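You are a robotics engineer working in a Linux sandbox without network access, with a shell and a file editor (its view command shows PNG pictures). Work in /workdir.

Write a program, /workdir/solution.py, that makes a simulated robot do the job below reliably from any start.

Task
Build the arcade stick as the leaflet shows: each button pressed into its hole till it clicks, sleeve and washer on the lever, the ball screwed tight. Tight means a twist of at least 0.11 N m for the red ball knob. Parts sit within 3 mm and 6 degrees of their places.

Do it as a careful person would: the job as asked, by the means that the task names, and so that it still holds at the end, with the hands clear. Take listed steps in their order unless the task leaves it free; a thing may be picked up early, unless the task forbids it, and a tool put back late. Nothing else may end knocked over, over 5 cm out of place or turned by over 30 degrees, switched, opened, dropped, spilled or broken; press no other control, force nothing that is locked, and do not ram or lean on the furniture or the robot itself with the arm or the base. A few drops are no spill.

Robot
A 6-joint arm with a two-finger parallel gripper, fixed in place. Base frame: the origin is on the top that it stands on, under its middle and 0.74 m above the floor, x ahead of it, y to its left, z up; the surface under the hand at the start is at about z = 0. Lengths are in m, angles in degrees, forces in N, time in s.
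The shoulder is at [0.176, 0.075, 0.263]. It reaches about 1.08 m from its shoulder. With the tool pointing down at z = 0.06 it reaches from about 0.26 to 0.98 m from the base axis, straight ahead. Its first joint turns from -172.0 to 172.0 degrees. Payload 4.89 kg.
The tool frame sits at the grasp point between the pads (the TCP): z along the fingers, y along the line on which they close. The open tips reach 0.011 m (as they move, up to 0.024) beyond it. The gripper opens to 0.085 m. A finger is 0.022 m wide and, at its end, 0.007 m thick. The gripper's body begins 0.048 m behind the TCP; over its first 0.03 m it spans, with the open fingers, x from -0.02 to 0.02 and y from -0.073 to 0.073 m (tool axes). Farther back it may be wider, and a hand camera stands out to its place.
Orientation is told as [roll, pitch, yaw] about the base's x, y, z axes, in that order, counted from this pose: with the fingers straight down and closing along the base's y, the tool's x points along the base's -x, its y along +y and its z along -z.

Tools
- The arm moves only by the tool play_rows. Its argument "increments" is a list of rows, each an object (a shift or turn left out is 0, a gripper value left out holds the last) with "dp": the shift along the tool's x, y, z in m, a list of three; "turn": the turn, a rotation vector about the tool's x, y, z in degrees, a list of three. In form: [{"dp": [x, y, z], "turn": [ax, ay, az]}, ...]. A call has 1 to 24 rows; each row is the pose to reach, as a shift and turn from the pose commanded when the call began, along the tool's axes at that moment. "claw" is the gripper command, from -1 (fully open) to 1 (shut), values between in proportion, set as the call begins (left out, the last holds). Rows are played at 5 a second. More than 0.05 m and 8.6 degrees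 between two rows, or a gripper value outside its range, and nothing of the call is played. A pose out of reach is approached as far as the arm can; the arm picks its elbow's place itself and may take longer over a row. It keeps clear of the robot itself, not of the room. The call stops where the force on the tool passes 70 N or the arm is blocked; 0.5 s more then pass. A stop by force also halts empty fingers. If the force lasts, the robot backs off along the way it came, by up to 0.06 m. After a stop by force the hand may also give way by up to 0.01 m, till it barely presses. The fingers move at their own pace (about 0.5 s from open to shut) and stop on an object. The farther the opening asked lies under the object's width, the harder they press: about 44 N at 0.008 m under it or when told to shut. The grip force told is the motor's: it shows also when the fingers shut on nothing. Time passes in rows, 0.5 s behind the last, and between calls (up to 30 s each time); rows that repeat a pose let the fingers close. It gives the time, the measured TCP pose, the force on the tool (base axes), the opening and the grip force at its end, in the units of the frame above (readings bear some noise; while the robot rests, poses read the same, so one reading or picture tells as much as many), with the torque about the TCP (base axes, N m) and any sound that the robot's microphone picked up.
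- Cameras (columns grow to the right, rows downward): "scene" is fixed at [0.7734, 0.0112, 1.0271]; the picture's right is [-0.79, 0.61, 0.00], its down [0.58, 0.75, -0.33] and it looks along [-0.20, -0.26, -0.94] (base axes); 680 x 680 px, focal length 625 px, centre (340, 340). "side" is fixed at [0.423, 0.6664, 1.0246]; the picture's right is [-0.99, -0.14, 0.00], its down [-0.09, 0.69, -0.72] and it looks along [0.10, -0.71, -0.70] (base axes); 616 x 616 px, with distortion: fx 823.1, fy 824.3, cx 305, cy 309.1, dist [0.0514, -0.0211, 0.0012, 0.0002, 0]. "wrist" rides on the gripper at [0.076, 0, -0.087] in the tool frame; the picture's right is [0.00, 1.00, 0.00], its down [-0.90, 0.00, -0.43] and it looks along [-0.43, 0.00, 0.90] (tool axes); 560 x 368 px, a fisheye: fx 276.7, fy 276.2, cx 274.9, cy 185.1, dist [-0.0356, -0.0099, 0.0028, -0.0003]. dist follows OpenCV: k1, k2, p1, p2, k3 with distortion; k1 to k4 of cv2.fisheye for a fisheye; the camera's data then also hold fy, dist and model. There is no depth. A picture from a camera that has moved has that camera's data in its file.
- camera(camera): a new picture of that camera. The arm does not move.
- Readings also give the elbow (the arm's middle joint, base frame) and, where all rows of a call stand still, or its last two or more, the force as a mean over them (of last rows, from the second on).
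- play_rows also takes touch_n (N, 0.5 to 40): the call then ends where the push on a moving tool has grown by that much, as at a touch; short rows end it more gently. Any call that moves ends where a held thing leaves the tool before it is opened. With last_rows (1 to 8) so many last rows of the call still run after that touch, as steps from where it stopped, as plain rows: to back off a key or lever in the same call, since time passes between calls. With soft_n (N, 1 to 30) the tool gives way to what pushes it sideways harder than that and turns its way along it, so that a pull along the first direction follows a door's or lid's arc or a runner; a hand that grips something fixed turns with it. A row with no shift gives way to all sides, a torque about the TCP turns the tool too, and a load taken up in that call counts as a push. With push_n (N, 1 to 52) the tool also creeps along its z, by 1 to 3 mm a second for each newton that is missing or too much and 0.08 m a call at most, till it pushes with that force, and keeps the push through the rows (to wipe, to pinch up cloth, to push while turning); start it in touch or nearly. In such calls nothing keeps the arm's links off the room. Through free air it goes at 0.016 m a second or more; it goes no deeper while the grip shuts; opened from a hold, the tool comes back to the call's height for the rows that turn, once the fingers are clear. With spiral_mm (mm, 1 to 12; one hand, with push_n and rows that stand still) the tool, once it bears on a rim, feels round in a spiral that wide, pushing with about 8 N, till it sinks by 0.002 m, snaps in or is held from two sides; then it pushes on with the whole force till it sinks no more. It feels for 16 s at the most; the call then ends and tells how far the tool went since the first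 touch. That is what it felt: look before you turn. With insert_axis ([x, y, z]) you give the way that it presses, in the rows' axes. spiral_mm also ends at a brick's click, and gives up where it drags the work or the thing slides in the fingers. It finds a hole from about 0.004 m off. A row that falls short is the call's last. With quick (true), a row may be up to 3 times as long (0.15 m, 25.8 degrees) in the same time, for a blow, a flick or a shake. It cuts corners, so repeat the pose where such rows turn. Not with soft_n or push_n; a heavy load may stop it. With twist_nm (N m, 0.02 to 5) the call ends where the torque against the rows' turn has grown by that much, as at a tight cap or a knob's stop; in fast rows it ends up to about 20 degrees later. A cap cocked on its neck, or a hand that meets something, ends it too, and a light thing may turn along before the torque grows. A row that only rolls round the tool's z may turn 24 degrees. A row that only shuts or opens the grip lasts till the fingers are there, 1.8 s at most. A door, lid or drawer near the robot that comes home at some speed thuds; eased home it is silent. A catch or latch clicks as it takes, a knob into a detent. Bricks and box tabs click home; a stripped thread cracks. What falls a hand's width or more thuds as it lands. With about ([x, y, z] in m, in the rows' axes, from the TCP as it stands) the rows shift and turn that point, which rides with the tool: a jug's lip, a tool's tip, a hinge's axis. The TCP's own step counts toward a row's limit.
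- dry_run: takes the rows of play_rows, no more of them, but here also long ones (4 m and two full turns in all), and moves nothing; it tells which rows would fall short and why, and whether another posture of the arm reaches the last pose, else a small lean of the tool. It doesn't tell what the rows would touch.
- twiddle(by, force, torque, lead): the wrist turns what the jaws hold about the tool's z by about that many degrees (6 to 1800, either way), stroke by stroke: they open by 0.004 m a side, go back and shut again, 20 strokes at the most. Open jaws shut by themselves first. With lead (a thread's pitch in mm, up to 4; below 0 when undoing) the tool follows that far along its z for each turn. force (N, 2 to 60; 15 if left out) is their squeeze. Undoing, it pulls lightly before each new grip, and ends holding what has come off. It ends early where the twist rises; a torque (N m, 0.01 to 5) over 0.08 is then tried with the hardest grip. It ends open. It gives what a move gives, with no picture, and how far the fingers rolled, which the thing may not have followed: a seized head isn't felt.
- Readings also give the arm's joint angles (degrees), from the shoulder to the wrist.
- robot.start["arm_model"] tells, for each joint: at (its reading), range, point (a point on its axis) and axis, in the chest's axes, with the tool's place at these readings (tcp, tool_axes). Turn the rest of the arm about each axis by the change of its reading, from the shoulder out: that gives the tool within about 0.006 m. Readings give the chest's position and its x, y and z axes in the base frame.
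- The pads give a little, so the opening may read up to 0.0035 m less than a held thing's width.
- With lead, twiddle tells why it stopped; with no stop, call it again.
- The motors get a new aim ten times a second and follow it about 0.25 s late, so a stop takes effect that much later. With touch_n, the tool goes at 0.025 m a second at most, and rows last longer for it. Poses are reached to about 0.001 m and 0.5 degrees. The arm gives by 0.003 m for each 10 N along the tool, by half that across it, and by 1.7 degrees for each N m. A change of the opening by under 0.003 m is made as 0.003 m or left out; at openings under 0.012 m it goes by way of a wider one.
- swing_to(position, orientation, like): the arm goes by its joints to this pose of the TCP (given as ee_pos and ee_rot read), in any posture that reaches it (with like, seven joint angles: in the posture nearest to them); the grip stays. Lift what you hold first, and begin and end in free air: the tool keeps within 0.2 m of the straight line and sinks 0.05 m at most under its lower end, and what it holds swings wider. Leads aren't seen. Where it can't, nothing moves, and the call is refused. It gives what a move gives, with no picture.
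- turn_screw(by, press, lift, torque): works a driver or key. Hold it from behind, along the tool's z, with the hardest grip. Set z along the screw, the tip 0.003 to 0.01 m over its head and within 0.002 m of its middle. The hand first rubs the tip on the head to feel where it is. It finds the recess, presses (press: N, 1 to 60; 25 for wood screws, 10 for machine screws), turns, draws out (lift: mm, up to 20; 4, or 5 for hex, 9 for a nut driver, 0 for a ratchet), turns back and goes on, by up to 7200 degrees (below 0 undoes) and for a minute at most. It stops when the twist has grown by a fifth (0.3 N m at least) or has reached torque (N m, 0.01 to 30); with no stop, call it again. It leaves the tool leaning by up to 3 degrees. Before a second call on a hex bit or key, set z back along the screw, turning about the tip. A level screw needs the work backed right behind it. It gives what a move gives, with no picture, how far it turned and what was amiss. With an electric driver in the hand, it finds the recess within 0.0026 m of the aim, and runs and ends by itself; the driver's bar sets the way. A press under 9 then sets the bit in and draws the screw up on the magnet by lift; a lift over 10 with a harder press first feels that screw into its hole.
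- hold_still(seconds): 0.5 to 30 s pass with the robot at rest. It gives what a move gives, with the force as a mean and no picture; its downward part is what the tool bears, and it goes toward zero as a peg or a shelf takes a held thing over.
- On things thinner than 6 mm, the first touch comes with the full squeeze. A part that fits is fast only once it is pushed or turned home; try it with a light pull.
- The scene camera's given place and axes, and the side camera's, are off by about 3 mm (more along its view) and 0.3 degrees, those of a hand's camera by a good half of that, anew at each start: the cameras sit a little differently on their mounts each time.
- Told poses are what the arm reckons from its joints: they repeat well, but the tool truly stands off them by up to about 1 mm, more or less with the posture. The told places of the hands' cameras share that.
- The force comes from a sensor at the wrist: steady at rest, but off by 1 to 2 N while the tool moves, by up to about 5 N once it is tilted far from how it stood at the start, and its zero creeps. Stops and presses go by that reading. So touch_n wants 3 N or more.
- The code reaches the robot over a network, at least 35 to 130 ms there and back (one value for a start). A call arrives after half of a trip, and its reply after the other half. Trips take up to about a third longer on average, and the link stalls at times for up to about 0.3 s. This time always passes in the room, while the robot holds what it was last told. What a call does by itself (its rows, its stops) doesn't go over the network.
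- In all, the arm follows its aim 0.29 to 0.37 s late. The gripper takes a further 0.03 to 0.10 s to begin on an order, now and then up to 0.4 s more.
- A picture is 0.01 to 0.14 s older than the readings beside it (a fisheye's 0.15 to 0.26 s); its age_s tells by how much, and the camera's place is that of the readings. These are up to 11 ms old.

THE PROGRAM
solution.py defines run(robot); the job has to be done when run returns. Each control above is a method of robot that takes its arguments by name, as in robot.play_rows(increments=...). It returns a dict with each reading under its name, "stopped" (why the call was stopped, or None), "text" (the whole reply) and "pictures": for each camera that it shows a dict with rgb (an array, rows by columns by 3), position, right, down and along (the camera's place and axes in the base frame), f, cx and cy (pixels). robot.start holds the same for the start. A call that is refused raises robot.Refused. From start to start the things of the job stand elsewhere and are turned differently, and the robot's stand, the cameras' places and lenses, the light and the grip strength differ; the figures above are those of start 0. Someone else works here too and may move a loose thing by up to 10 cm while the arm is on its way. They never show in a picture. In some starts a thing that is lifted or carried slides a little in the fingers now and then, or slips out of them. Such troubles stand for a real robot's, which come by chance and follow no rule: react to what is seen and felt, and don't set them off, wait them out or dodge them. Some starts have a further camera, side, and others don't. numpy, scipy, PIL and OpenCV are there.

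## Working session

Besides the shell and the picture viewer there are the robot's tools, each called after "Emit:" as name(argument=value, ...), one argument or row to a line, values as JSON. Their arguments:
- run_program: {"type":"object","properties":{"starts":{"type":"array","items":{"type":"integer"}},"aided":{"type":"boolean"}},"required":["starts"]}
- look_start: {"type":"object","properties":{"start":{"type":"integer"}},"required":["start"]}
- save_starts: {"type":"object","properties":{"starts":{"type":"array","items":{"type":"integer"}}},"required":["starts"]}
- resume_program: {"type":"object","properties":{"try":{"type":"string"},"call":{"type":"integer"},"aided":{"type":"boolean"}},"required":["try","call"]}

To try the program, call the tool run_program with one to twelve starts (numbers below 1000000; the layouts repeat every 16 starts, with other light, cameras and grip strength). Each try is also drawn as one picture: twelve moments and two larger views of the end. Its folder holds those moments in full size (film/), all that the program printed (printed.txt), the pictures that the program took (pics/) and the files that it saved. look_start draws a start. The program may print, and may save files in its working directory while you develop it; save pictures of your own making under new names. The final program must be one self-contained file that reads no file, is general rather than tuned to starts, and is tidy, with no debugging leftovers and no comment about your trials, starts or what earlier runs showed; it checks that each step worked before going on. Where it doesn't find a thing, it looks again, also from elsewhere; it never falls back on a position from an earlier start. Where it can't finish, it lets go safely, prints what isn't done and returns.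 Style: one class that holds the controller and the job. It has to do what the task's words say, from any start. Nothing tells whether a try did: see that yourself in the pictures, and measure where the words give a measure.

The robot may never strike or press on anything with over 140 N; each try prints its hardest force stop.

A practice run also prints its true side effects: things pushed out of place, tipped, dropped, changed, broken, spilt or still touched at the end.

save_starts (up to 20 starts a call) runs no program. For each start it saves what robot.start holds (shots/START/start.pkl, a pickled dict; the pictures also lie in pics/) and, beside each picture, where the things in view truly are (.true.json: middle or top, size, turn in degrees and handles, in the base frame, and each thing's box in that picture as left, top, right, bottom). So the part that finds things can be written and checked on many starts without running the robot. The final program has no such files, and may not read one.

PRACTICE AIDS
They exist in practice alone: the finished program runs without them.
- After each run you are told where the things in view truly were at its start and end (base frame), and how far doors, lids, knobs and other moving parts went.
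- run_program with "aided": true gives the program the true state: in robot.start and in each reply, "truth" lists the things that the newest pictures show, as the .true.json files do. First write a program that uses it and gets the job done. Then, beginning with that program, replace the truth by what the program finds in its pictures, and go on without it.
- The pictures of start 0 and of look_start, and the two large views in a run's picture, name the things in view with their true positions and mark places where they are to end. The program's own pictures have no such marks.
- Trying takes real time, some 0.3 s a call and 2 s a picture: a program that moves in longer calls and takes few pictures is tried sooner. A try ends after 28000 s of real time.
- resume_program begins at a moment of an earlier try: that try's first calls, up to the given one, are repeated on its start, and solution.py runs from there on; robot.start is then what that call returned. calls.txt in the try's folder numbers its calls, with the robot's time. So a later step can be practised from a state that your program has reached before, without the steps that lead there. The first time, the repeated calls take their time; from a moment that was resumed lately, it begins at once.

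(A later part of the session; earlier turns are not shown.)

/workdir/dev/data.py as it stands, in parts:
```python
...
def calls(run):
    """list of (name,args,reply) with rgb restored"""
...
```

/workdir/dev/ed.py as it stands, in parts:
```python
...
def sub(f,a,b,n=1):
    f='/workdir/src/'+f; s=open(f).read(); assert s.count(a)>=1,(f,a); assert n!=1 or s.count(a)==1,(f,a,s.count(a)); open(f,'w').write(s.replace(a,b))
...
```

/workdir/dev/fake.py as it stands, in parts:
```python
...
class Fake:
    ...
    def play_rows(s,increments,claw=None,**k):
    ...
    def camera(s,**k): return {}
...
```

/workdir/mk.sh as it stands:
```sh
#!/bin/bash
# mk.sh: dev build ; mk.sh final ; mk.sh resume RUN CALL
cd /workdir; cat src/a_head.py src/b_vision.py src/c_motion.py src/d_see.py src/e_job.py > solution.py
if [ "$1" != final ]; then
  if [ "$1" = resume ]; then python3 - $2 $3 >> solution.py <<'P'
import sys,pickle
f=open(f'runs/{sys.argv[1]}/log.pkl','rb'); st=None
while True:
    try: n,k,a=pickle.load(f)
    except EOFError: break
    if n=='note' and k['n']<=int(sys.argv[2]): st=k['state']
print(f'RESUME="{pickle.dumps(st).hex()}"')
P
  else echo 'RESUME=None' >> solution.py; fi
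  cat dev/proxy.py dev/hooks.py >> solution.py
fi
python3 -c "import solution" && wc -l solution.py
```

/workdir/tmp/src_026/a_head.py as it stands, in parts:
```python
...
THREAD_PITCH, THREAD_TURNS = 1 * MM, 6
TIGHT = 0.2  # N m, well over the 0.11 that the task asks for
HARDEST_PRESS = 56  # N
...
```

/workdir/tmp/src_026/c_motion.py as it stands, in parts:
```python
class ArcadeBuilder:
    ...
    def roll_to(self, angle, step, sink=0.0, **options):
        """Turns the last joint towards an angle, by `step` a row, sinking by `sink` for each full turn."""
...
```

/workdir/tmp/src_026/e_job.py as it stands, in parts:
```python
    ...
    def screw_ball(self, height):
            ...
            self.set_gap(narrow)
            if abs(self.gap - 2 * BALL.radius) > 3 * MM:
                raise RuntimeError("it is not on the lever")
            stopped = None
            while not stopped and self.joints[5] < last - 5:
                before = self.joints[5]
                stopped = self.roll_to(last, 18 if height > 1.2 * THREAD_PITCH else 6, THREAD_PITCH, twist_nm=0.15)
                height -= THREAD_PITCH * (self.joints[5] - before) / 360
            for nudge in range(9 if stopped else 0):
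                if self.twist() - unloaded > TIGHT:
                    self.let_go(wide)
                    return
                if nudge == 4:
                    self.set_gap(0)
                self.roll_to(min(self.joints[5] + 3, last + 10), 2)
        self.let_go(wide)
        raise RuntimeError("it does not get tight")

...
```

View /workdir/tmp/leaflets.png

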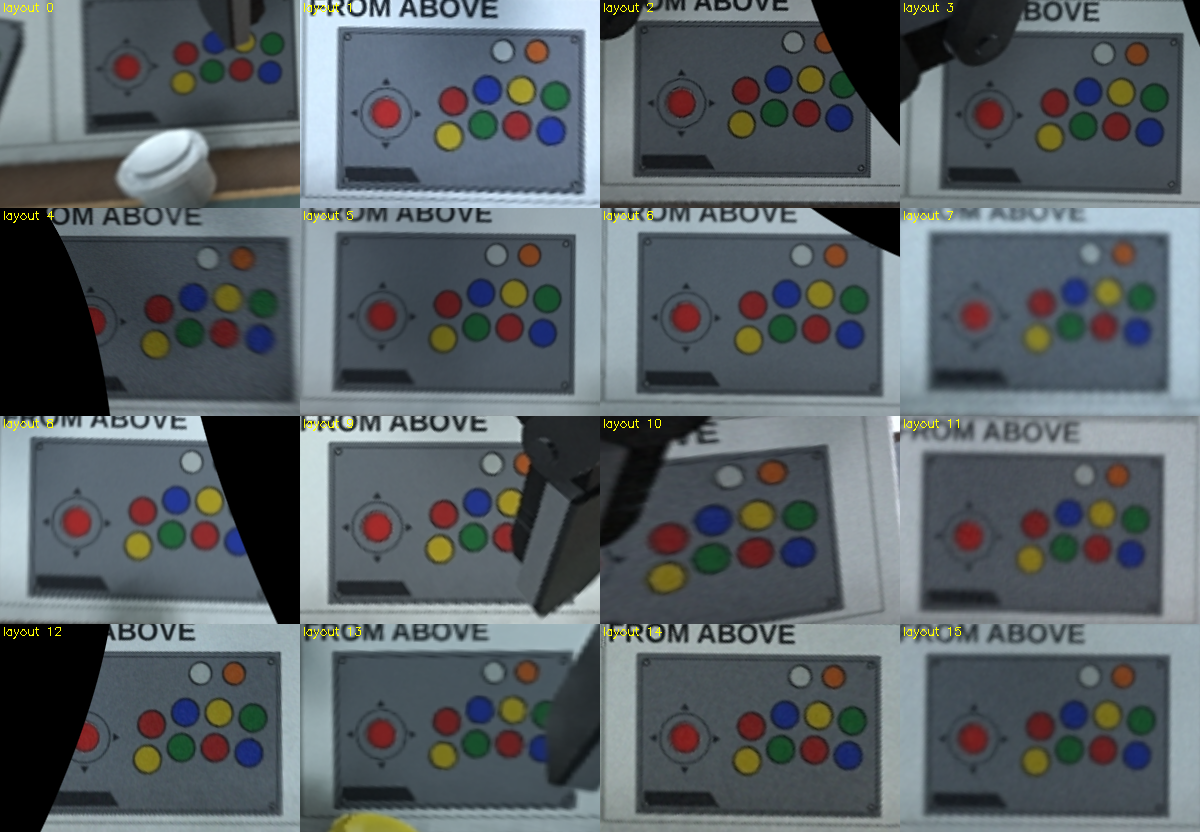

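Emit:
run_program(
  starts=[48000,48001,48002,48003,771200,771201,771202,771203,320004,320007,320008,320009],
  aided=false,
)

```text
start 48000: the program ran to its end; ended at 829 s after 495 calls; force stops 0; side effects: none; picture: runs/027_start48000/film.png
truly, at the start (base frame, m): lever sleeve middle [0.596, -0.5, 0.021], turned 177.0 degrees; dust washer middle [0.644, -0.488, 0.018], turned 135.0 degrees; red arcade button middle [0.598, 0.048, 0.016], turned 161.0 degrees; blue arcade button middle [0.733, -0.56, 0.025], turned 149.0 degrees; yellow arcade button middle [0.706, -0.423, 0.025], turned -86.0 degrees; green arcade button middle [0.364, -0.102, 0.025], turned -45.0 degrees; yellow arcade button middle [0.405, -0.317, 0.025], turned 125.0 degrees; green arcade button middle [0.795, -0.403, 0.025], turned 23.0 degrees; red arcade button middle [0.499, -0.429, 0.025], turned -12.0 degrees; blue arcade button middle [0.349, 0.009, 0.016], turned -133.0 degrees; small white arcade button middle [0.315, -0.326, 0.025], turned -142.0 degrees; small orange arcade button middle [0.632, -0.626, 0.025], turned -110.0 degrees; red ball knob middle [0.244, -0.218, 0.025], turned 24.0 degrees; arcade stick case middle [0.562, -0.286, 0.053], turned 135.0 degrees; arcade work board middle [0.527, -0.322, 0.011], turned 135.0 degrees
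truly, at the end (base frame, m): lever sleeve middle [0.629, -0.345, 0.076], turned -168.0 degrees; dust washer middle [0.628, -0.345, 0.065], turned 134.0 degrees; red arcade button middle [0.527, -0.227, 0.058], turned -170.0 degrees; blue arcade button middle [0.503, -0.195, 0.058], turned -140.0 degrees; yellow arcade button middle [0.594, -0.274, 0.058], turned -144.0 degrees; green arcade button middle [0.471, -0.22, 0.058], turned 107.0 degrees; yellow arcade button middle [0.495, -0.253, 0.058], turned -159.0 degrees; green arcade button middle [0.556, -0.255, 0.058], turned -26.0 degrees; red arcade button middle [0.561, -0.299, 0.058], turned 3.0 degrees; blue arcade button middle [0.523, -0.281, 0.058], turned -131.0 degrees; small white arcade button middle [0.478, -0.301, 0.058], turned -118.0 degrees; small orange arcade button middle [0.45, -0.272, 0.058], turned -18.0 degrees; red ball knob middle [0.629, -0.345, 0.104], turned 40.0 degrees; arcade stick case middle [0.563, -0.286, 0.053], turned 135.0 degrees; arcade work board middle [0.527, -0.322, 0.011], turned 135.0 degrees; arcade stick leaflet middle [0.329, -0.519, 0.133], turned 135.0 degrees
The arcade stick is built.

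start 48001: the program ran to its end; ended at 828 s after 489 calls; force stops 0; side effects: none; picture: runs/027_start48001/film.png
truly, at the start (base frame, m): lever sleeve middle [0.746, -0.276, 0.021], turned 5.0 degrees; dust washer middle [0.8, -0.24, 0.018], turned -180.0 degrees; red arcade button middle [0.399, 0.006, 0.016], turned 158.0 degrees; blue arcade button middle [0.858, -0.216, 0.025], turned -25.0 degrees; yellow arcade button middle [0.711, 0.094, 0.016], turned -25.0 degrees; green arcade button middle [0.336, -0.317, 0.025], turned 174.0 degrees; yellow arcade button middle [0.492, -0.296, 0.025], turned -177.0 degrees; green arcade button middle [0.861, -0.152, 0.025], turned -177.0 degrees; red arcade button middle [0.8, -0.165, 0.025], turned 0.0 degrees; blue arcade button middle [0.406, 0.083, 0.016], turned -116.0 degrees; small white arcade button middle [0.443, -0.323, 0.025], turned -83.0 degrees; small orange arcade button middle [0.915, -0.294, 0.025], turned 154.0 degrees; red ball knob middle [0.322, -0.194, 0.025], turned -134.0 degrees; arcade stick leaflet middle [0.61, -0.484, 0.133], turned -180.0 degrees
truly, at the end (base frame, m): lever sleeve middle [0.689, -0.15, 0.076], turned 3.0 degrees; dust washer middle [0.688, -0.15, 0.065], turned -180.0 degrees; red arcade button middle [0.534, -0.138, 0.058], turned 82.0 degrees; blue arcade button middle [0.569, -0.179, 0.058], turned -39.0 degrees; yellow arcade button middle [0.614, -0.124, 0.058], turned -117.0 degrees; green arcade button middle [0.574, -0.138, 0.058], turned -108.0 degrees; yellow arcade button middle [0.529, -0.179, 0.058], turned -85.0 degrees; green arcade button middle [0.489, -0.174, 0.058], turned 155.0 degrees; red arcade button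 middle [0.609, -0.165, 0.058], turned 3.0 degrees; blue arcade button middle [0.494, -0.133, 0.058], turned -174.0 degrees; small white arcade button middle [0.551, -0.225, 0.058], turned -65.0 degrees; small orange arcade button middle [0.511, -0.225, 0.058], turned 58.0 degrees; red ball knob middle [0.689, -0.15, 0.104], turned -88.0 degrees; arcade stick case middle [0.601, -0.155, 0.053], turned -180.0 degrees; arcade work board middle [0.6, -0.205, 0.011], turned 180.0 degrees; arcade stick leaflet middle [0.61, -0.484, 0.133], turned -180.0 degrees
The arcade stick is built.

start 48002: the program ran to its end; ended at 1118 s after 639 calls; force stops 0; side effects: none; picture: runs/027_start48002/film.png
truly, at the start (base frame, m): lever sleeve middle [0.619, -0.365, 0.021], turned -156.0 degrees; dust washer middle [0.8, -0.29, 0.018], turned -180.0 degrees; red arcade button middle [0.353, -0.068, 0.016], turned 34.0 degrees; blue arcade button middle [0.949, -0.349, 0.016], turned 53.0 degrees; yellow arcade button middle [0.919, -0.175, 0.025], turned -169.0 degrees; green arcade button middle [0.255, -0.233, 0.016], turned 106.0 degrees; yellow arcade button middle [0.529, -0.341, 0.025], turned -34.0 degrees; green arcade button middle [0.811, -0.204, 0.025], turned 175.0 degrees; red arcade button middle [0.801, -0.395, 0.025], turned -165.0 degrees; blue arcade button middle [0.385, -0.157, 0.025], turned 172.0 degrees; small white arcade button middle [0.422, -0.318, 0.025], turned 164.0 degrees; small orange arcade button middle [0.885, -0.224, 0.025], turned -87.0 degrees; red ball knob middle [0.364, -0.319, 0.025], turned -79.0 degrees; arcade stick case middle [0.6, -0.205, 0.053], turned 180.0 degrees; arcade work board middle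 [0.6, -0.255, 0.011], turned 180.0 degrees
truly, at the end (base frame, m): lever sleeve middle [0.688, -0.201, 0.076], turned -143.0 degrees; dust washer middle [0.689, -0.201, 0.065], turned -179.0 degrees; red arcade button middle [0.533, -0.189, 0.058], turned 1.0 degrees; blue arcade button middle [0.493, -0.183, 0.058], turned 122.0 degrees; yellow arcade button middle [0.614, -0.175, 0.058], turned 145.0 degrees; green arcade button middle [0.573, -0.189, 0.058], turned -126.0 degrees; yellow arcade button middle [0.528, -0.23, 0.058], turned -124.0 degrees; green arcade button middle [0.488, -0.224, 0.058], turned -167.0 degrees; red arcade button middle [0.608, -0.216, 0.058], turned -167.0 degrees; blue arcade button middle [0.568, -0.23, 0.058], turned -176.0 degrees; small white arcade button middle [0.55, -0.276, 0.058], turned 179.0 degrees; small orange arcade button middle [0.51, -0.276, 0.058], turned -117.0 degrees; red ball knob middle [0.688, -0.201, 0.104], turned -114.0 degrees; arcade stick case middle [0.6, -0.206, 0.053], turned 180.0 degrees; arcade work board middle [0.6, -0.255, 0.011], turned 180.0 degrees; arcade stick leaflet middle [0.582, -0.528, 0.133], turned 180.0 degrees
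The arcade stick is built.

start 48003: the program ran to its end; ended at 962 s after 565 calls; force stops 0; side effects: none; picture: runs/027_start48003/film.png
truly, at the start (base frame, m): lever sleeve middle [0.655, -0.445, 0.021], turned -178.0 degrees; dust washer middle [0.75, -0.34, 0.018], turned -180.0 degrees; red arcade button middle [0.359, -0.073, 0.016], turned 31.0 degrees; blue arcade button middle [0.829, -0.445, 0.025], turned -77.0 degrees; yellow arcade button middle [0.682, -0.094, 0.016], turned -142.0 degrees; green arcade button middle [0.196, -0.348, 0.016], turned 56.0 degrees; yellow arcade button middle [0.483, -0.39, 0.025], turned 156.0 degrees; green arcade button middle [0.762, -0.106, 0.016], turned -63.0 degrees; red arcade button middle [0.641, -0.395, 0.025], turned 166.0 degrees; blue arcade button middle [0.353, -0.13, 0.016], turned -178.0 degrees; small white arcade button middle [0.339, -0.294, 0.025], turned 118.0 degrees; small orange arcade button middle [0.861, -0.383, 0.025], turned 62.0 degrees; red ball knob middle [0.272, -0.401, 0.025], turned 173.0 degrees; arcade stick case middle [0.55, -0.255, 0.053], turned 180.0 degrees
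truly, at the end (base frame, m): lever sleeve middle [0.639, -0.25, 0.076], turned -163.0 degrees; dust washer middle [0.639, -0.25, 0.065], turned 180.0 degrees; red arcade button middle [0.483, -0.239, 0.058], turned 57.0 degrees; blue arcade button middle [0.443, -0.233, 0.058], turned 163.0 degrees; yellow arcade button middle [0.563, -0.224, 0.058], turned 129.0 degrees; green arcade button middle [0.523, -0.238, 0.058], turned 103.0 degrees; yellow arcade button middle [0.478, -0.28, 0.058], turned -131.0 degrees; green arcade button middle [0.438, -0.274, 0.058], turned -121.0 degrees; red arcade button middle [0.558, -0.265, 0.058], turned 167.0 degrees; blue arcade button middle [0.518, -0.28, 0.058], turned -60.0 degrees; small white arcade button middle [0.5, -0.326, 0.058], turned 130.0 degrees; small orange arcade button middle [0.46, -0.326, 0.058], turned 31.0 degrees; red ball knob middle [0.638, -0.25, 0.104], turned -141.0 degrees; arcade stick case middle [0.55, -0.255, 0.053], turned -180.0 degrees; arcade work board middle [0.55, -0.306, 0.011], turned 180.0 degrees; arcade stick leaflet middle [0.564, -0.588, 0.133], turned 178.0 degrees
The arcade stick is built.

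start 771200: the program ran to its end; ended at 837 s after 477 calls; force stops 0; side effects: none; picture: runs/027_start771200/film.png
truly, at the start (base frame, m): lever sleeve middle [0.595, -0.501, 0.021], turned 176.0 degrees; dust washer middle [0.643, -0.488, 0.018], turned 135.0 degrees; red arcade button middle [0.598, 0.047, 0.016], turned 161.0 degrees; blue arcade button middle [0.733, -0.56, 0.025], turned 149.0 degrees; yellow arcade button middle [0.706, -0.423, 0.025], turned -86.0 degrees; green arcade button middle [0.364, -0.103, 0.025], turned -45.0 degrees; yellow arcade button middle [0.405, -0.317, 0.025], turned 125.0 degrees; green arcade button middle [0.795, -0.403, 0.025], turned 23.0 degrees; red arcade button middle [0.499, -0.429, 0.025], turned -12.0 degrees; blue arcade button middle [0.349, 0.009, 0.016], turned -133.0 degrees; small white arcade button middle [0.315, -0.326, 0.025], turned -142.0 degrees; small orange arcade button middle [0.631, -0.626, 0.025], turned -110.0 degrees; red ball knob middle [0.244, -0.218, 0.025], turned 24.0 degrees; arcade stick case middle [0.562, -0.286, 0.053], turned 135.0 degrees; arcade work board middle [0.527, -0.322, 0.011], turned 135.0 degrees; arcade stick leaflet middle [0.329, -0.52, 0.133], turned 135.0 degrees
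truly, at the end (base frame, m): lever sleeve middle [0.628, -0.346, 0.076], turned -169.0 degrees; dust washer middle [0.629, -0.346, 0.065], turned 149.0 degrees; red arcade button middle [0.527, -0.227, 0.058], turned -146.0 degrees; blue arcade button middle [0.523, -0.281, 0.058], turned 30.0 degrees; yellow arcade button middle [0.594, -0.274, 0.058], turned -145.0 degrees; green arcade button middle [0.471, -0.22, 0.058], turned 101.0 degrees; yellow arcade button middle [0.495, -0.253, 0.058], turned -160.0 degrees; green arcade button middle [0.556, -0.256, 0.058], turned -8.0 degrees; red arcade button middle [0.561, -0.3, 0.058], turned 2.0 degrees; blue arcade button middle [0.503, -0.195, 0.058], turned -61.0 degrees; small white arcade button middle [0.478, -0.301, 0.058], turned -122.0 degrees; small orange arcade button middle [0.45, -0.273, 0.058], turned -17.0 degrees; red ball knob middle [0.628, -0.346, 0.104], turned 39.0 degrees; arcade stick case middle [0.563, -0.287, 0.053], turned 135.0 degrees; arcade work board middle [0.527, -0.322, 0.011], turned 135.0 degrees; arcade stick leaflet middle [0.329, -0.52, 0.133], turned 135.0 degrees
The arcade stick is built.

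start 771201: the program ran to its end; ended at 888 s after 499 calls; force stops 0; side effects: none; picture: runs/027_start771201/film.png
truly, at the start (base frame, m): lever sleeve middle [0.746, -0.276, 0.021], turned 5.0 degrees; dust washer middle [0.8, -0.24, 0.018], turned -180.0 degrees; red arcade button middle [0.399, 0.006, 0.016], turned 158.0 degrees; blue arcade button middle [0.858, -0.216, 0.025], turned -25.0 degrees; yellow arcade button middle [0.711, 0.094, 0.016], turned -25.0 degrees; green arcade button middle [0.336, -0.317, 0.025], turned 174.0 degrees; yellow arcade button middle [0.492, -0.296, 0.025], turned -177.0 degrees; green arcade button middle [0.861, -0.152, 0.025], turned -177.0 degrees; red arcade button middle [0.8, -0.165, 0.025], turned 0.0 degrees; blue arcade button middle [0.406, 0.083, 0.016], turned -116.0 degrees; small white arcade button middle [0.443, -0.323, 0.025], turned -83.0 degrees; small orange arcade button middle [0.915, -0.294, 0.025], turned 154.0 degrees; red ball knob middle [0.322, -0.194, 0.025], turned -134.0 degrees; arcade stick case middle [0.6, -0.155, 0.053], turned 180.0 degrees; arcade work board middle [0.6, -0.205, 0.011], turned 180.0 degrees
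truly, at the end (base frame, m): lever sleeve middle [0.689, -0.15, 0.076], turned 3.0 degrees; dust washer middle [0.689, -0.15, 0.065], turned 180.0 degrees; red arcade button middle [0.534, -0.138, 0.058], turned 130.0 degrees; blue arcade button middle [0.569, -0.179, 0.058], turned -129.0 degrees; yellow arcade button middle [0.614, -0.124, 0.058], turned -116.0 degrees; green arcade button middle [0.574, -0.138, 0.058], turned -109.0 degrees; yellow arcade button middle [0.529, -0.179, 0.058], turned -86.0 degrees; green arcade button middle [0.489, -0.174, 0.058], turned 155.0 degrees; red arcade button middle [0.609, -0.165, 0.058], turned -1.0 degrees; blue arcade button middle [0.494, -0.133, 0.058], turned -175.0 degrees; small white arcade button middle [0.551, -0.225, 0.058], turned -71.0 degrees; small orange arcade button middle [0.511, -0.226, 0.058], turned 65.0 degrees; red ball knob middle [0.689, -0.15, 0.104], turned -88.0 degrees; arcade stick case middle [0.601, -0.155, 0.053], turned -180.0 degrees; arcade work board middle [0.601, -0.206, 0.011], turned 180.0 degrees; arcade stick leaflet middle [0.61, -0.484, 0.133], turned -180.0 degrees
Step 3 (red): it has moved.
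The arcade stick is built.

start 771202: the program ran to its end; ended at 1100 s after 636 calls; force stops 0; side effects: none; picture: runs/027_start771202/film.png
truly, at the start (base frame, m): lever sleeve middle [0.619, -0.365, 0.021], turned -156.0 degrees; dust washer middle [0.8, -0.29, 0.018], turned -180.0 degrees; red arcade button middle [0.353, -0.068, 0.016], turned 34.0 degrees; blue arcade button middle [0.949, -0.349, 0.016], turned 53.0 degrees; yellow arcade button middle [0.919, -0.175, 0.025], turned -169.0 degrees; green arcade button middle [0.255, -0.233, 0.016], turned 106.0 degrees; yellow arcade button middle [0.529, -0.341, 0.025], turned -34.0 degrees; green arcade button middle [0.811, -0.204, 0.025], turned 175.0 degrees; red arcade button middle [0.801, -0.395, 0.025], turned -165.0 degrees; blue arcade button middle [0.385, -0.157, 0.025], turned 172.0 degrees; small white arcade button middle [0.422, -0.318, 0.025], turned 164.0 degrees; small orange arcade button middle [0.885, -0.224, 0.025], turned -87.0 degrees; red ball knob middle [0.364, -0.319, 0.025], turned -79.0 degrees; arcade stick case middle [0.6, -0.205, 0.053], turned 180.0 degrees; arcade work board middle [0.6, -0.255, 0.011], turned 180.0 degrees; arcade stick leaflet middle [0.582, -0.528, 0.133], turned 180.0 degrees
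truly, at the end (base frame, m): lever sleeve middle [0.689, -0.2, 0.076], turned -139.0 degrees; dust washer middle [0.689, -0.2, 0.065], turned 180.0 degrees; red arcade button middle [0.609, -0.215, 0.058], turned 14.0 degrees; blue arcade button middle [0.494, -0.183, 0.058], turned 126.0 degrees; yellow arcade button middle [0.614, -0.174, 0.058], turned 147.0 degrees; green arcade button middle [0.574, -0.188, 0.058], turned -146.0 degrees; yellow arcade button middle [0.529, -0.23, 0.058], turned -149.0 degrees; green arcade button middle [0.489, -0.224, 0.058], turned -165.0 degrees; red arcade button middle [0.534, -0.189, 0.058], turned 152.0 degrees; blue arcade button middle [0.569, -0.229, 0.058], turned -122.0 degrees; small white arcade button middle [0.551, -0.275, 0.058], turned 174.0 degrees; small orange arcade button middle [0.511, -0.276, 0.058], turned 133.0 degrees; red ball knob middle [0.689, -0.2, 0.104], turned -109.0 degrees; arcade stick case middle [0.601, -0.205, 0.053], turned -180.0 degrees; arcade work board middle [0.6, -0.256, 0.011], turned 180.0 degrees; arcade stick leaflet middle [0.582, -0.528, 0.133], turned 180.0 degrees
Step 4 (blue): it has moved.
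The arcade stick is built.

start 771203: the program ran to its end; ended at 975 s after 571 calls; force stops 0; side effects: none; picture: runs/027_start771203/film.png
truly, at the start (base frame, m): lever sleeve middle [0.655, -0.445, 0.021], turned -178.0 degrees; dust washer middle [0.75, -0.34, 0.018], turned -180.0 degrees; red arcade button middle [0.359, -0.073, 0.016], turned 31.0 degrees; blue arcade button middle [0.829, -0.445, 0.025], turned -77.0 degrees; yellow arcade button middle [0.682, -0.094, 0.016], turned -142.0 degrees; green arcade button middle [0.196, -0.348, 0.016], turned 56.0 degrees; yellow arcade button middle [0.483, -0.39, 0.025], turned 156.0 degrees; green arcade button middle [0.762, -0.106, 0.016], turned -63.0 degrees; red arcade button middle [0.641, -0.395, 0.025], turned 166.0 degrees; blue arcade button middle [0.353, -0.13, 0.016], turned -178.0 degrees; small white arcade button middle [0.339, -0.294, 0.025], turned 118.0 degrees; small orange arcade button middle [0.861, -0.383, 0.025], turned 62.0 degrees; red ball knob middle [0.272, -0.401, 0.025], turned 173.0 degrees; arcade stick leaflet middle [0.564, -0.588, 0.133], turned 178.0 degrees
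truly, at the end (base frame, m): lever sleeve middle [0.638, -0.251, 0.076], turned -162.0 degrees; dust washer middle [0.639, -0.25, 0.065], turned 179.0 degrees; red arcade button middle [0.483, -0.239, 0.058], turned -30.0 degrees; blue arcade button middle [0.443, -0.233, 0.058], turned -108.0 degrees; yellow arcade button middle [0.563, -0.225, 0.058], turned -67.0 degrees; green arcade button middle [0.523, -0.239, 0.058], turned 69.0 degrees; yellow arcade button middle [0.478, -0.28, 0.058], turned 68.0 degrees; green arcade button middle [0.438, -0.274, 0.058], turned -78.0 degrees; red arcade button middle [0.558, -0.266, 0.058], turned 165.0 degrees; blue arcade button middle [0.518, -0.28, 0.058], turned -89.0 degrees; small white arcade button middle [0.5, -0.326, 0.058], turned 124.0 degrees; small orange arcade button middle [0.46, -0.326, 0.058], turned -9.0 degrees; red ball knob middle [0.638, -0.251, 0.104], turned -112.0 degrees; arcade stick case middle [0.55, -0.256, 0.053], turned -180.0 degrees; arcade work board middle [0.55, -0.306, 0.011], turned 180.0 degrees; arcade stick leaflet middle [0.564, -0.588, 0.133], turned 178.0 degrees
Step 7 (yellow): it has moved.
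The arcade stick is built.

start 320004: the program ran to its end; ended at 892 s after 552 calls; force stops 0; side effects: none; picture: runs/027_start320004/film.png
truly, at the start (base frame, m): lever sleeve middle [0.11, -0.741, 0.021], turned -180.0 degrees; dust washer middle [0.208, -0.799, 0.018], turned 90.0 degrees; red arcade button middle [0.425, -0.41, 0.016], turned 138.0 degrees; blue arcade button middle [0.205, -0.851, 0.025], turned 72.0 degrees; yellow arcade button middle [0.35, -0.951, 0.016], turned 40.0 degrees; green arcade button middle [0.118, -0.297, 0.025], turned 80.0 degrees; yellow arcade button middle [0.284, -0.399, 0.025], turned -90.0 degrees; green arcade button middle [0.489, -0.882, 0.016], turned 84.0 degrees; red arcade button middle [0.283, -0.799, 0.025], turned -90.0 degrees; blue arcade button middle [0.354, -0.247, 0.016], turned -47.0 degrees; small white arcade button middle [0.097, -0.401, 0.025], turned 152.0 degrees; small orange arcade button middle [0.143, -0.869, 0.025], turned 5.0 degrees; red ball knob middle [0.271, -0.323, 0.025], turned -62.0 degrees; arcade stick leaflet middle [-0.038, -0.596, 0.133], turned 89.0 degrees
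truly, at the end (base frame, m): lever sleeve middle [0.299, -0.688, 0.076], turned -166.0 degrees; dust washer middle [0.299, -0.688, 0.065], turned 105.0 degrees; red arcade button middle [0.311, -0.533, 0.058], turned 91.0 degrees; blue arcade button middle [0.27, -0.568, 0.058], turned 26.0 degrees; yellow arcade button middle [0.325, -0.613, 0.058], turned -119.0 degrees; green arcade button middle [0.276, -0.488, 0.058], turned 173.0 degrees; yellow arcade button middle [0.27, -0.528, 0.058], turned -105.0 degrees; green arcade button middle [0.311, -0.573, 0.058], turned 173.0 degrees; red arcade button middle [0.284, -0.608, 0.058], turned -85.0 degrees; blue arcade button middle [0.317, -0.493, 0.058], turned -43.0 degrees; small white arcade button middle [0.224, -0.55, 0.058], turned 170.0 degrees; small orange arcade button middle [0.224, -0.51, 0.058], turned -54.0 degrees; red ball knob middle [0.299, -0.688, 0.105], turned -57.0 degrees; arcade stick case middle [0.294, -0.6, 0.053], turned 90.0 degrees; arcade work board middle [0.244, -0.6, 0.011], turned 90.0 degrees; arcade stick leaflet middle [-0.038, -0.596, 0.133], turned 89.0 degrees
The arcade stick is built.

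start 320007: the program ran to its end; ended at 1079 s after 619 calls; force stops 0; side effects: none; picture: runs/027_start320007/film.png
truly, at the start (base frame, m): lever sleeve middle [0.794, -0.422, 0.007], turned 180.0 degrees; dust washer middle [0.8, -0.29, 0.018], turned -180.0 degrees; red arcade button middle [0.422, 0.002, 0.016], turned 89.0 degrees; blue arcade button middle [0.855, -0.441, 0.016], turned -16.0 degrees; yellow arcade button middle [0.785, 0.012, 0.016], turned 73.0 degrees; green arcade button middle [0.357, -0.322, 0.025], turned -15.0 degrees; yellow arcade button middle [0.548, -0.366, 0.025], turned -65.0 degrees; green arcade button middle [0.852, -0.019, 0.016], turned 110.0 degrees; red arcade button middle [0.746, -0.375, 0.025], turned -134.0 degrees; blue arcade button middle [0.304, -0.138, 0.025], turned 175.0 degrees; small white arcade button middle [0.603, -0.373, 0.025], turned 166.0 degrees; small orange arcade button middle [0.963, -0.34, 0.013], turned -120.0 degrees; red ball knob middle [0.176, -0.331, 0.016], turned -124.0 degrees; arcade stick case middle [0.6, -0.205, 0.053], turned -180.0 degrees; arcade work board middle [0.6, -0.255, 0.011], turned -180.0 degrees
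truly, at the end (base frame, m): lever sleeve middle [0.688, -0.2, 0.076], turned -4.0 degrees; dust washer middle [0.689, -0.2, 0.065], turned -180.0 degrees; red arcade button middle [0.533, -0.188, 0.058], turned -167.0 degrees; blue arcade button middle [0.568, -0.229, 0.058], turned -105.0 degrees; yellow arcade button middle [0.613, -0.174, 0.058], turned 100.0 degrees; green arcade button middle [0.488, -0.223, 0.058], turned 31.0 degrees; yellow arcade button middle [0.528, -0.229, 0.058], turned -58.0 degrees; green arcade button middle [0.573, -0.188, 0.058], turned 70.0 degrees; red arcade button middle [0.608, -0.215, 0.058], turned -132.0 degrees; blue arcade button middle [0.493, -0.182, 0.058], turned -171.0 degrees; small white arcade button middle [0.551, -0.275, 0.058], turned 163.0 degrees; small orange arcade button middle [0.511, -0.275, 0.058], turned 18.0 degrees; red ball knob middle [0.688, -0.2, 0.104], turned -79.0 degrees; arcade stick case middle [0.6, -0.205, 0.053], turned -180.0 degrees; arcade work board middle [0.601, -0.255, 0.011], turned 180.0 degrees; arcade stick leaflet middle [0.603, -0.536, 0.133], turned -179.0 degrees
Step 5 (yellow): it has moved.
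The arcade stick is built.

start 320008: the program ran to its end; ended at 1014 s after 603 calls; force stops 0; side effects: none; picture: runs/027_start320008/film.png
truly, at the start (base frame, m): lever sleeve middle [0.633, -0.359, 0.021], turned 92.0 degrees; dust washer middle [0.8, -0.29, 0.018], turned -180.0 degrees; red arcade button middle [0.234, -0.109, 0.016], turned -40.0 degrees; blue arcade button middle [0.87, -0.215, 0.025], turned 0.0 degrees; yellow arcade button middle [0.92, -0.008, 0.016], turned 121.0 degrees; green arcade button middle [0.363, -0.364, 0.025], turned -30.0 degrees; yellow arcade button middle [0.462, -0.391, 0.025], turned 103.0 degrees; green arcade button middle [0.762, -0.042, 0.016], turned -99.0 degrees; red arcade button middle [0.8, -0.215, 0.025], turned 0.0 degrees; blue arcade button middle [0.426, 0.02, 0.016], turned 132.0 degrees; small white arcade button middle [0.414, -0.348, 0.025], turned -4.0 degrees; small orange arcade button middle [0.875, -0.428, 0.013], turned -38.0 degrees; red ball knob middle [0.19, -0.328, 0.017], turned 118.0 degrees; arcade stick case middle [0.6, -0.205, 0.053], turned 180.0 degrees; arcade work board middle [0.6, -0.255, 0.011], turned 180.0 degrees
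truly, at the end (base frame, m): lever sleeve middle [0.689, -0.201, 0.076], turned 101.0 degrees; dust washer middle [0.689, -0.201, 0.065], turned 180.0 degrees; red arcade button middle [0.534, -0.189, 0.058], turned -8.0 degrees; blue arcade button middle [0.569, -0.23, 0.058], turned -18.0 degrees; yellow arcade button middle [0.614, -0.175, 0.058], turned 82.0 degrees; green arcade button middle [0.574, -0.189, 0.058], turned 43.0 degrees; yellow arcade button middle [0.529, -0.23, 0.058], turned 73.0 degrees; green arcade button middle [0.489, -0.224, 0.058], turned -112.0 degrees; red arcade button middle [0.609, -0.216, 0.058], turned -10.0 degrees; blue arcade button middle [0.494, -0.183, 0.058], turned 87.0 degrees; small white arcade button middle [0.551, -0.276, 0.058], turned 11.0 degrees; small orange arcade button middle [0.511, -0.276, 0.058], turned -144.0 degrees; red ball knob middle [0.689, -0.201, 0.104], turned -68.0 degrees; arcade stick case middle [0.601, -0.206, 0.053], turned -180.0 degrees; arcade work board middle [0.601, -0.255, 0.011], turned 180.0 degrees; arcade stick leaflet middle [0.602, -0.535, 0.133], turned -179.0 degrees
Step 1 (white): it has moved.
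The arcade stick is built.

start 320009: the program ran to its end; ended at 884 s after 526 calls; force stops 0; side effects: none; picture: runs/027_start320009/film.png
truly, at the start (base frame, m): lever sleeve middle [0.441, -0.259, 0.021], turned 150.0 degrees; dust washer middle [0.34, -0.25, 0.018], turned -90.0 degrees; red arcade button middle [0.103, -0.671, 0.016], turned 116.0 degrees; blue arcade button middle [0.427, -0.177, 0.025], turned -105.0 degrees; yellow arcade button middle [0.002, -0.232, 0.016], turned 31.0 degrees; green arcade button middle [0.423, -0.689, 0.025], turned 147.0 degrees; yellow arcade button middle [0.386, -0.57, 0.025], turned 1.0 degrees; green arcade button middle [0.246, -0.132, 0.025], turned -9.0 degrees; red arcade button middle [0.405, -0.331, 0.025], turned -120.0 degrees; blue arcade button middle [0.183, -0.808, 0.016], turned 62.0 degrees; small white arcade button middle [0.446, -0.49, 0.025], turned 34.0 degrees; small orange arcade button middle [0.287, -0.196, 0.025], turned -26.0 degrees; red ball knob middle [0.331, -0.877, 0.016], turned -1.0 degrees; arcade stick case middle [0.255, -0.45, 0.053], turned -90.0 degrees; arcade work board middle [0.305, -0.45, 0.011], turned -90.0 degrees; arcade stick leaflet middle [0.585, -0.464, 0.133], turned -89.0 degrees
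truly, at the end (base frame, m): dust washer middle [0.25, -0.362, 0.065], turned -105.0 degrees; red arcade button middle [0.238, -0.517, 0.058], turned 115.0 degrees; blue arcade button middle [0.279, -0.482, 0.058], turned 75.0 degrees; yellow arcade button middle [0.224, -0.437, 0.058], turned 110.0 degrees; green arcade button middle [0.238, -0.477, 0.058], turned 90.0 degrees; yellow arcade button middle [0.279, -0.522, 0.058], turned 76.0 degrees; green arcade button middle [0.273, -0.562, 0.058], turned 100.0 degrees; red arcade button middle [0.265, -0.442, 0.058], turned -139.0 degrees; blue arcade button middle [0.232, -0.557, 0.058], turned 61.0 degrees; small white arcade button middle [0.325, -0.5, 0.058], turned 21.0 degrees; small orange arcade button middle [0.325, -0.54, 0.058], turned 29.0 degrees; red ball knob middle [0.25, -0.362, 0.104], turned -17.0 degrees; arcade stick case middle [0.255, -0.45, 0.053], turned -90.0 degrees; arcade work board middle [0.305, -0.451, 0.011], turned -90.0 degrees; arcade stick leaflet middle [0.585, -0.464, 0.133], turned -89.0 degrees
The arcade stick is built.
```

```bash
cd /workdir; for r in runs/026_* runs/027_*; do python3 - $r <<'P'
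import sys
L=[l.split() for l in open(sys.argv[1]+'/calls.txt')]
s=''.join({'play_rows':'.','hold_still':'H','camera':'C'}.get(l[-1],'?') for l in L[-85:])
print(sys.argv[1][5:].ljust(16),s)
P
done; tail -45 runs/027_start320004/calls.txt | awk '{printf "%s:%s:%s ",$1,$2,substr($4,1,1)}'; ls runs/027_start320009/pics | tail -8;  ls runs/027_start320004/pics | tail -8
```

```text
026_start3204    ....C...C.........H.......H........H........H.....H....H....H...H.H.H.H.H..H...C.CCH.
026_start3205    ..C.C.........H.......H.......H........H........H.....H.....H...H.H.H.H.H..H...C.CCH.
026_start3206    C.C.C....C...C.........H.......H.......H.....H.....H........H....H...H.H.H.H...C.CCH.
026_start3207    C....C..C.........H.......H.....H....H....H........H........H...H.H.H.H.H..H...C.CCH.
026_start3208    C...C.C....C..C.........H.......H.......H....H.....H......H........H...H.H.H...C.CCH.
026_start3209    C...C.C.....C..C.........H....H....H........H....H........H....H...H.H.H.H.H...C.CCH.
026_start3210    C.C....C...C.....H.......H........H.......H....H........H........H...H.H.H.H...C.CCH.
026_start3211    ....C..C..........H.......H........H......H....H........H........H...H.H.H.H...C.CCH.
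026_start3212    .C....C..C......H.....H........H........H......H........H........H...H.H.H.H...C.CCH.
026_start3213    ...C..C.........H.......H.......H........H.....H.......H....H...H.H.H.H.H..H...C.CCH.
026_start3214    ....C...C.........H....H........H........H.......H........H........H...H.H.H...C.CCH.
026_start3215    .C...C.........H.......H........H........H........H.....H........H...H.H.H.H...C.CCH.
027_start320004  .C...C.C.....C..C.........H.......H.....H........H.....H........H....H...H.H...C.CCH.
027_start320007  C.C...C.C....C..C.........H.......H.....H....H......H.....H......H...H.H.H.H...C.CCH.
027_start320008  C.C....C..C........H.......H........H.....H.....H........H.......H...H.H.H.H...C.CCH.
027_start320009  ...C.C......C..C.........H......H....H....H......H......H........H...H.H.H.H...C.CCH.
027_start48000   ...C.C.........H.......H.....H........H........H........H........H...H.H.H.H...C.CCH.
027_start48001   .C....C..C.........H.......H......H.......H........H....H......H...H.H.H.H.H...C.CCH.
027_start48002   ..C..C...C.C....C...C......H....H........H....H........H....H....H...H.H.H.H...C.CCH.
027_start48003   ...C..C.......H......H........H........H........H....H......H...H.H.H.H.H..H...C.CCH.
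027_start771200  ..C.C..C.C.......C.C.........H.......H.....H....H....H....H....H...H.H.H.H.H...C.CCH.
027_start771201  C.C......C..C.......H.......H....H........H........H........H....H...H.H.H.H...C.CCH.
027_start771202  .C...C.........H.......H........H........H........H........H.....H...H.H.H.H...C.CCH.
027_start771203  ..C..C.........H.......H........H........H.....H........H........H...H.H.H.H...C.CCH.
508:813.3:h 509:814.4:p 510:818.6:p 511:819.7:p 512:823.3:p 513:824.2:p 514:825.0:p 515:825.9:p 516:826.7:p 517:827.8:h 518:828.8:p 519:833.2:p 520:834.3:p 521:838.0:p 522:838.8:p 523:839.9:h 524:841.5:p 525:845.8:p 526:846.8:p 527:850.5:p 528:851.3:p 529:852.2:p 530:853.0:p 531:853.9:p 532:854.9:h 533:856.6:p 534:860.8:p 535:861.9:p 536:865.5:p 537:866.6:h 538:867.6:p 539:873.1:p 540:877.5:p 541:878.6:h 542:879.6:p 543:880.7:h 544:881.7:p 545:883.0:p 546:884.7:p 547:884.7:c 548:888.9:p 549:888.9:c 550:889.0:c 551:890.3:h 552:891.7:p 506_wrist.json
506_wrist.png
573_wrist.json
573_wrist.png
575_wrist.json
575_wrist.png
576_scene.json
576_scene.png
534_wrist.json
534_wrist.png
600_wrist.json
600_wrist.png
602_wrist.json
602_wrist.png
603_scene.json
603_scene.png
```

```bash
cd /workdir; cmp solution.py tmp/final_026.py && echo same; cat > solution.py <<'P'
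def run(robot):
    def ball(a): return [(t['centre'], t['yaw'], t['tilt'], t['foot_top_z']) for t in a.get('truth', []) if 'ball' in t['name']]
    def show(tag, a): print(tag, a['joint angles'][-1], a['ee_pos'], a['moment'], a.get('mean force', a['wrist_force']), a['finger_gap'], ball(a))
    show('start', robot.start)
    robot.camera(camera='wrist')
    for _ in range(3): show('rest', robot.hold_still(seconds=0.5))
    for i in range(14):
        a = robot.play_rows(increments=[{'turn': [0, 0, 2]}, {'turn': [0, 0, 4]}])
        a = robot.hold_still(seconds=0.5); show('nudge', a)
        if a['moment'][2] > 0.6 or a['joint angles'][-1] > 168: break
P
```

```text
same
```

Emit:
resume_program(
  try="027_start320004",
  call=543,
  aided=true,
)

```text
start 320004: the program ran to its end; ended at 913 s after 32 calls; force stops 0; side effects: ball top is still touched; picture: runs/028_start320004/film.png
truly, at the start (base frame, m): lever sleeve middle [0.11, -0.741, 0.021], turned -180.0 degrees; dust washer middle [0.208, -0.799, 0.018], turned 90.0 degrees; red arcade button middle [0.425, -0.41, 0.016], turned 138.0 degrees; blue arcade button middle [0.205, -0.851, 0.025], turned 72.0 degrees; yellow arcade button middle [0.35, -0.951, 0.016], turned 40.0 degrees; green arcade button middle [0.118, -0.297, 0.025], turned 80.0 degrees; yellow arcade button middle [0.284, -0.399, 0.025], turned -90.0 degrees; green arcade button middle [0.489, -0.882, 0.016], turned 84.0 degrees; red arcade button middle [0.283, -0.799, 0.025], turned -90.0 degrees; blue arcade button middle [0.354, -0.247, 0.016], turned -47.0 degrees; small white arcade button middle [0.097, -0.401, 0.025], turned 152.0 degrees; small orange arcade button middle [0.143, -0.869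, 0.025], turned 5.0 degrees; red ball knob middle [0.271, -0.323, 0.025], turned -62.0 degrees; arcade stick leaflet middle [-0.038, -0.596, 0.133], turned 89.0 degrees
truly, at the end (base frame, m): lever sleeve middle [0.299, -0.688, 0.076], turned -166.0 degrees; dust washer middle [0.299, -0.688, 0.065], turned 105.0 degrees; red arcade button middle [0.311, -0.533, 0.058], turned 91.0 degrees; blue arcade button middle [0.27, -0.568, 0.058], turned 26.0 degrees; yellow arcade button middle [0.325, -0.613, 0.058], turned -119.0 degrees; green arcade button middle [0.276, -0.488, 0.058], turned 173.0 degrees; yellow arcade button middle [0.27, -0.528, 0.058], turned -105.0 degrees; green arcade button middle [0.311, -0.573, 0.058], turned 173.0 degrees; red arcade button middle [0.284, -0.608, 0.058], turned -85.0 degrees; blue arcade button middle [0.317, -0.493, 0.058], turned -43.0 degrees; small white arcade button middle [0.224, -0.55, 0.058], turned 170.0 degrees; small orange arcade button middle [0.224, -0.51, 0.058], turned -54.0 degrees; red ball knob middle [0.299, -0.688, 0.104], turned -63.0 degrees; arcade stick case middle [0.294, -0.6, 0.053], turned 90.0 degrees; arcade work board middle [0.244, -0.6, 0.011], turned 90.0 degrees; arcade stick leaflet middle [-0.038, -0.596, 0.133], turned 89.0 degrees
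start 78.1 [0.2982, -0.6886, 0.1161] [0.07, -0.03, 0.19] [-0.15, -0.28, 0.38] 0.034 [([0.299, -0.688, 0.105], -58.0, 0, [0.088, 0.121])]
rest 78.2 [0.2982, -0.6886, 0.1161] [0.03, -0.07, 0.12] [-0.15, -0.25, 0.37] 0.034 [([0.299, -0.688, 0.105], -58.0, 0, [0.088, 0.121])]
rest 78.2 [0.2982, -0.6886, 0.1161] [0.09, -0.08, 0.09] [-0.15, -0.23, 0.38] 0.034 [([0.299, -0.688, 0.105], -58.0, 0, [0.088, 0.121])]
rest 78.3 [0.2982, -0.6886, 0.1161] [0.07, -0.1, 0.07] [-0.11, -0.26, 0.38] 0.034 [([0.299, -0.688, 0.105], -58.0, 0, [0.088, 0.121])]
nudge 82.3 [0.2982, -0.6886, 0.1161] [0.1, 0.0, 0.14] [-0.18, -0.38, 0.51] 0.034 [([0.299, -0.688, 0.105], -61.0, 0, [0.088, 0.121])]
nudge 86.2 [0.2982, -0.6886, 0.1161] [0.04, -0.07, 0.27] [-0.28, -0.32, 0.41] 0.0335 [([0.299, -0.688, 0.104], -63.0, 0, [0.088, 0.121])]
nudge 89.4 [0.2983, -0.6886, 0.116] [0.15, -0.06, 0.55] [0.0, -0.35, 0.57] 0.034 [([0.299, -0.688, 0.104], -63.0, 0, [0.088, 0.121])]
nudge 93.5 [0.2984, -0.6886, 0.116] [0.1, -0.06, 0.58] [-0.15, -0.36, 0.53] 0.0344 [([0.299, -0.688, 0.104], -63.0, 0, [0.088, 0.121])]
nudge 98.0 [0.2985, -0.6886, 0.1159] [0.13, -0.06, 0.37] [-0.22, -0.53, 0.53] 0.0348 [([0.299, -0.688, 0.104], -63.0, 0, [0.088, 0.121])]
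nudge 101.9 [0.2985, -0.6886, 0.1159] [0.07, -0.05, 0.3] [-0.08, -0.68, 0.61] 0.0348 [([0.299, -0.688, 0.104], -63.0, 0, [0.088, 0.121])]
nudge 105.9 [0.2986, -0.6886, 0.1159] [0.07, 0.02, 0.29] [0.01, -0.48, 0.41] 0.0344 [([0.299, -0.688, 0.104], -63.0, 0, [0.088, 0.121])]
nudge 110.0 [0.2987, -0.6887, 0.1159] [0.07, -0.08, 0.18] [-0.09, -0.67, 0.62] 0.0344 [([0.299, -0.688, 0.104], -63.0, 0, [0.088, 0.121])]
nudge 114.0 [0.2983, -0.6886, 0.1159] [0.01, -0.04, 0.16] [-0.46, 0.17, 0.43] 0.034 [([0.299, -0.688, 0.104], -63.0, 0, [0.088, 0.121])]
nudge 117.9 [0.2984, -0.6886, 0.1159] [0.02, -0.07, 0.29] [-0.24, -0.37, 0.69] 0.0335 [([0.299, -0.688, 0.104], -63.0, 0, [0.088, 0.121])]
nudge 121.5 [0.2984, -0.6887, 0.1159] [0.1, -0.07, 0.54] [-0.34, -0.46, 0.46] 0.034 [([0.299, -0.688, 0.104], -63.0, 0, [0.088, 0.121])]
nudge 125.6 [0.2986, -0.6888, 0.1158] [0.05, -0.04, 0.56] [-0.08, -0.86, 0.56] 0.0344 [([0.299, -0.688, 0.104], -63.0, 0, [0.088, 0.121])]
nudge 129.3 [0.2984, -0.6887, 0.1158] [0.01, -0.06, 0.5] [1.81, -1.74, 0.62] 0.0348 [([0.299, -0.688, 0.104], -63.0, 0, [0.088, 0.121])]
nudge 134.0 [0.2983, -0.6887, 0.1158] [0.03, -0.01, 0.21] [-0.09, -0.33, 0.54] 0.0348 [([0.299, -0.688, 0.104], -63.0, 0, [0.088, 0.121])]
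```

```bash
cd /workdir/dev; python3 - <<'P'
from ed import *
sub('a_head.py','TIGHT = 0.2  # N m, well over the 0.11 that the task asks for','TIGHT = 0.27  # N m: over the 0.11 that the task asks for by far more than the noise of a reading')
sub('e_job.py','for nudge in range(9 if stopped else 0):','for nudge in range(13 if stopped else 0):')
sub('e_job.py','if nudge == 4:','if nudge == 7:')
sub('e_job.py','self.roll_to(min(self.joints[5] + 3, last + 10), 2)','self.roll_to(min(self.joints[5] + 2.5, last + 10), 2)')
P
cd ..; ./mk.sh
```

```text
1599 solution.py
```

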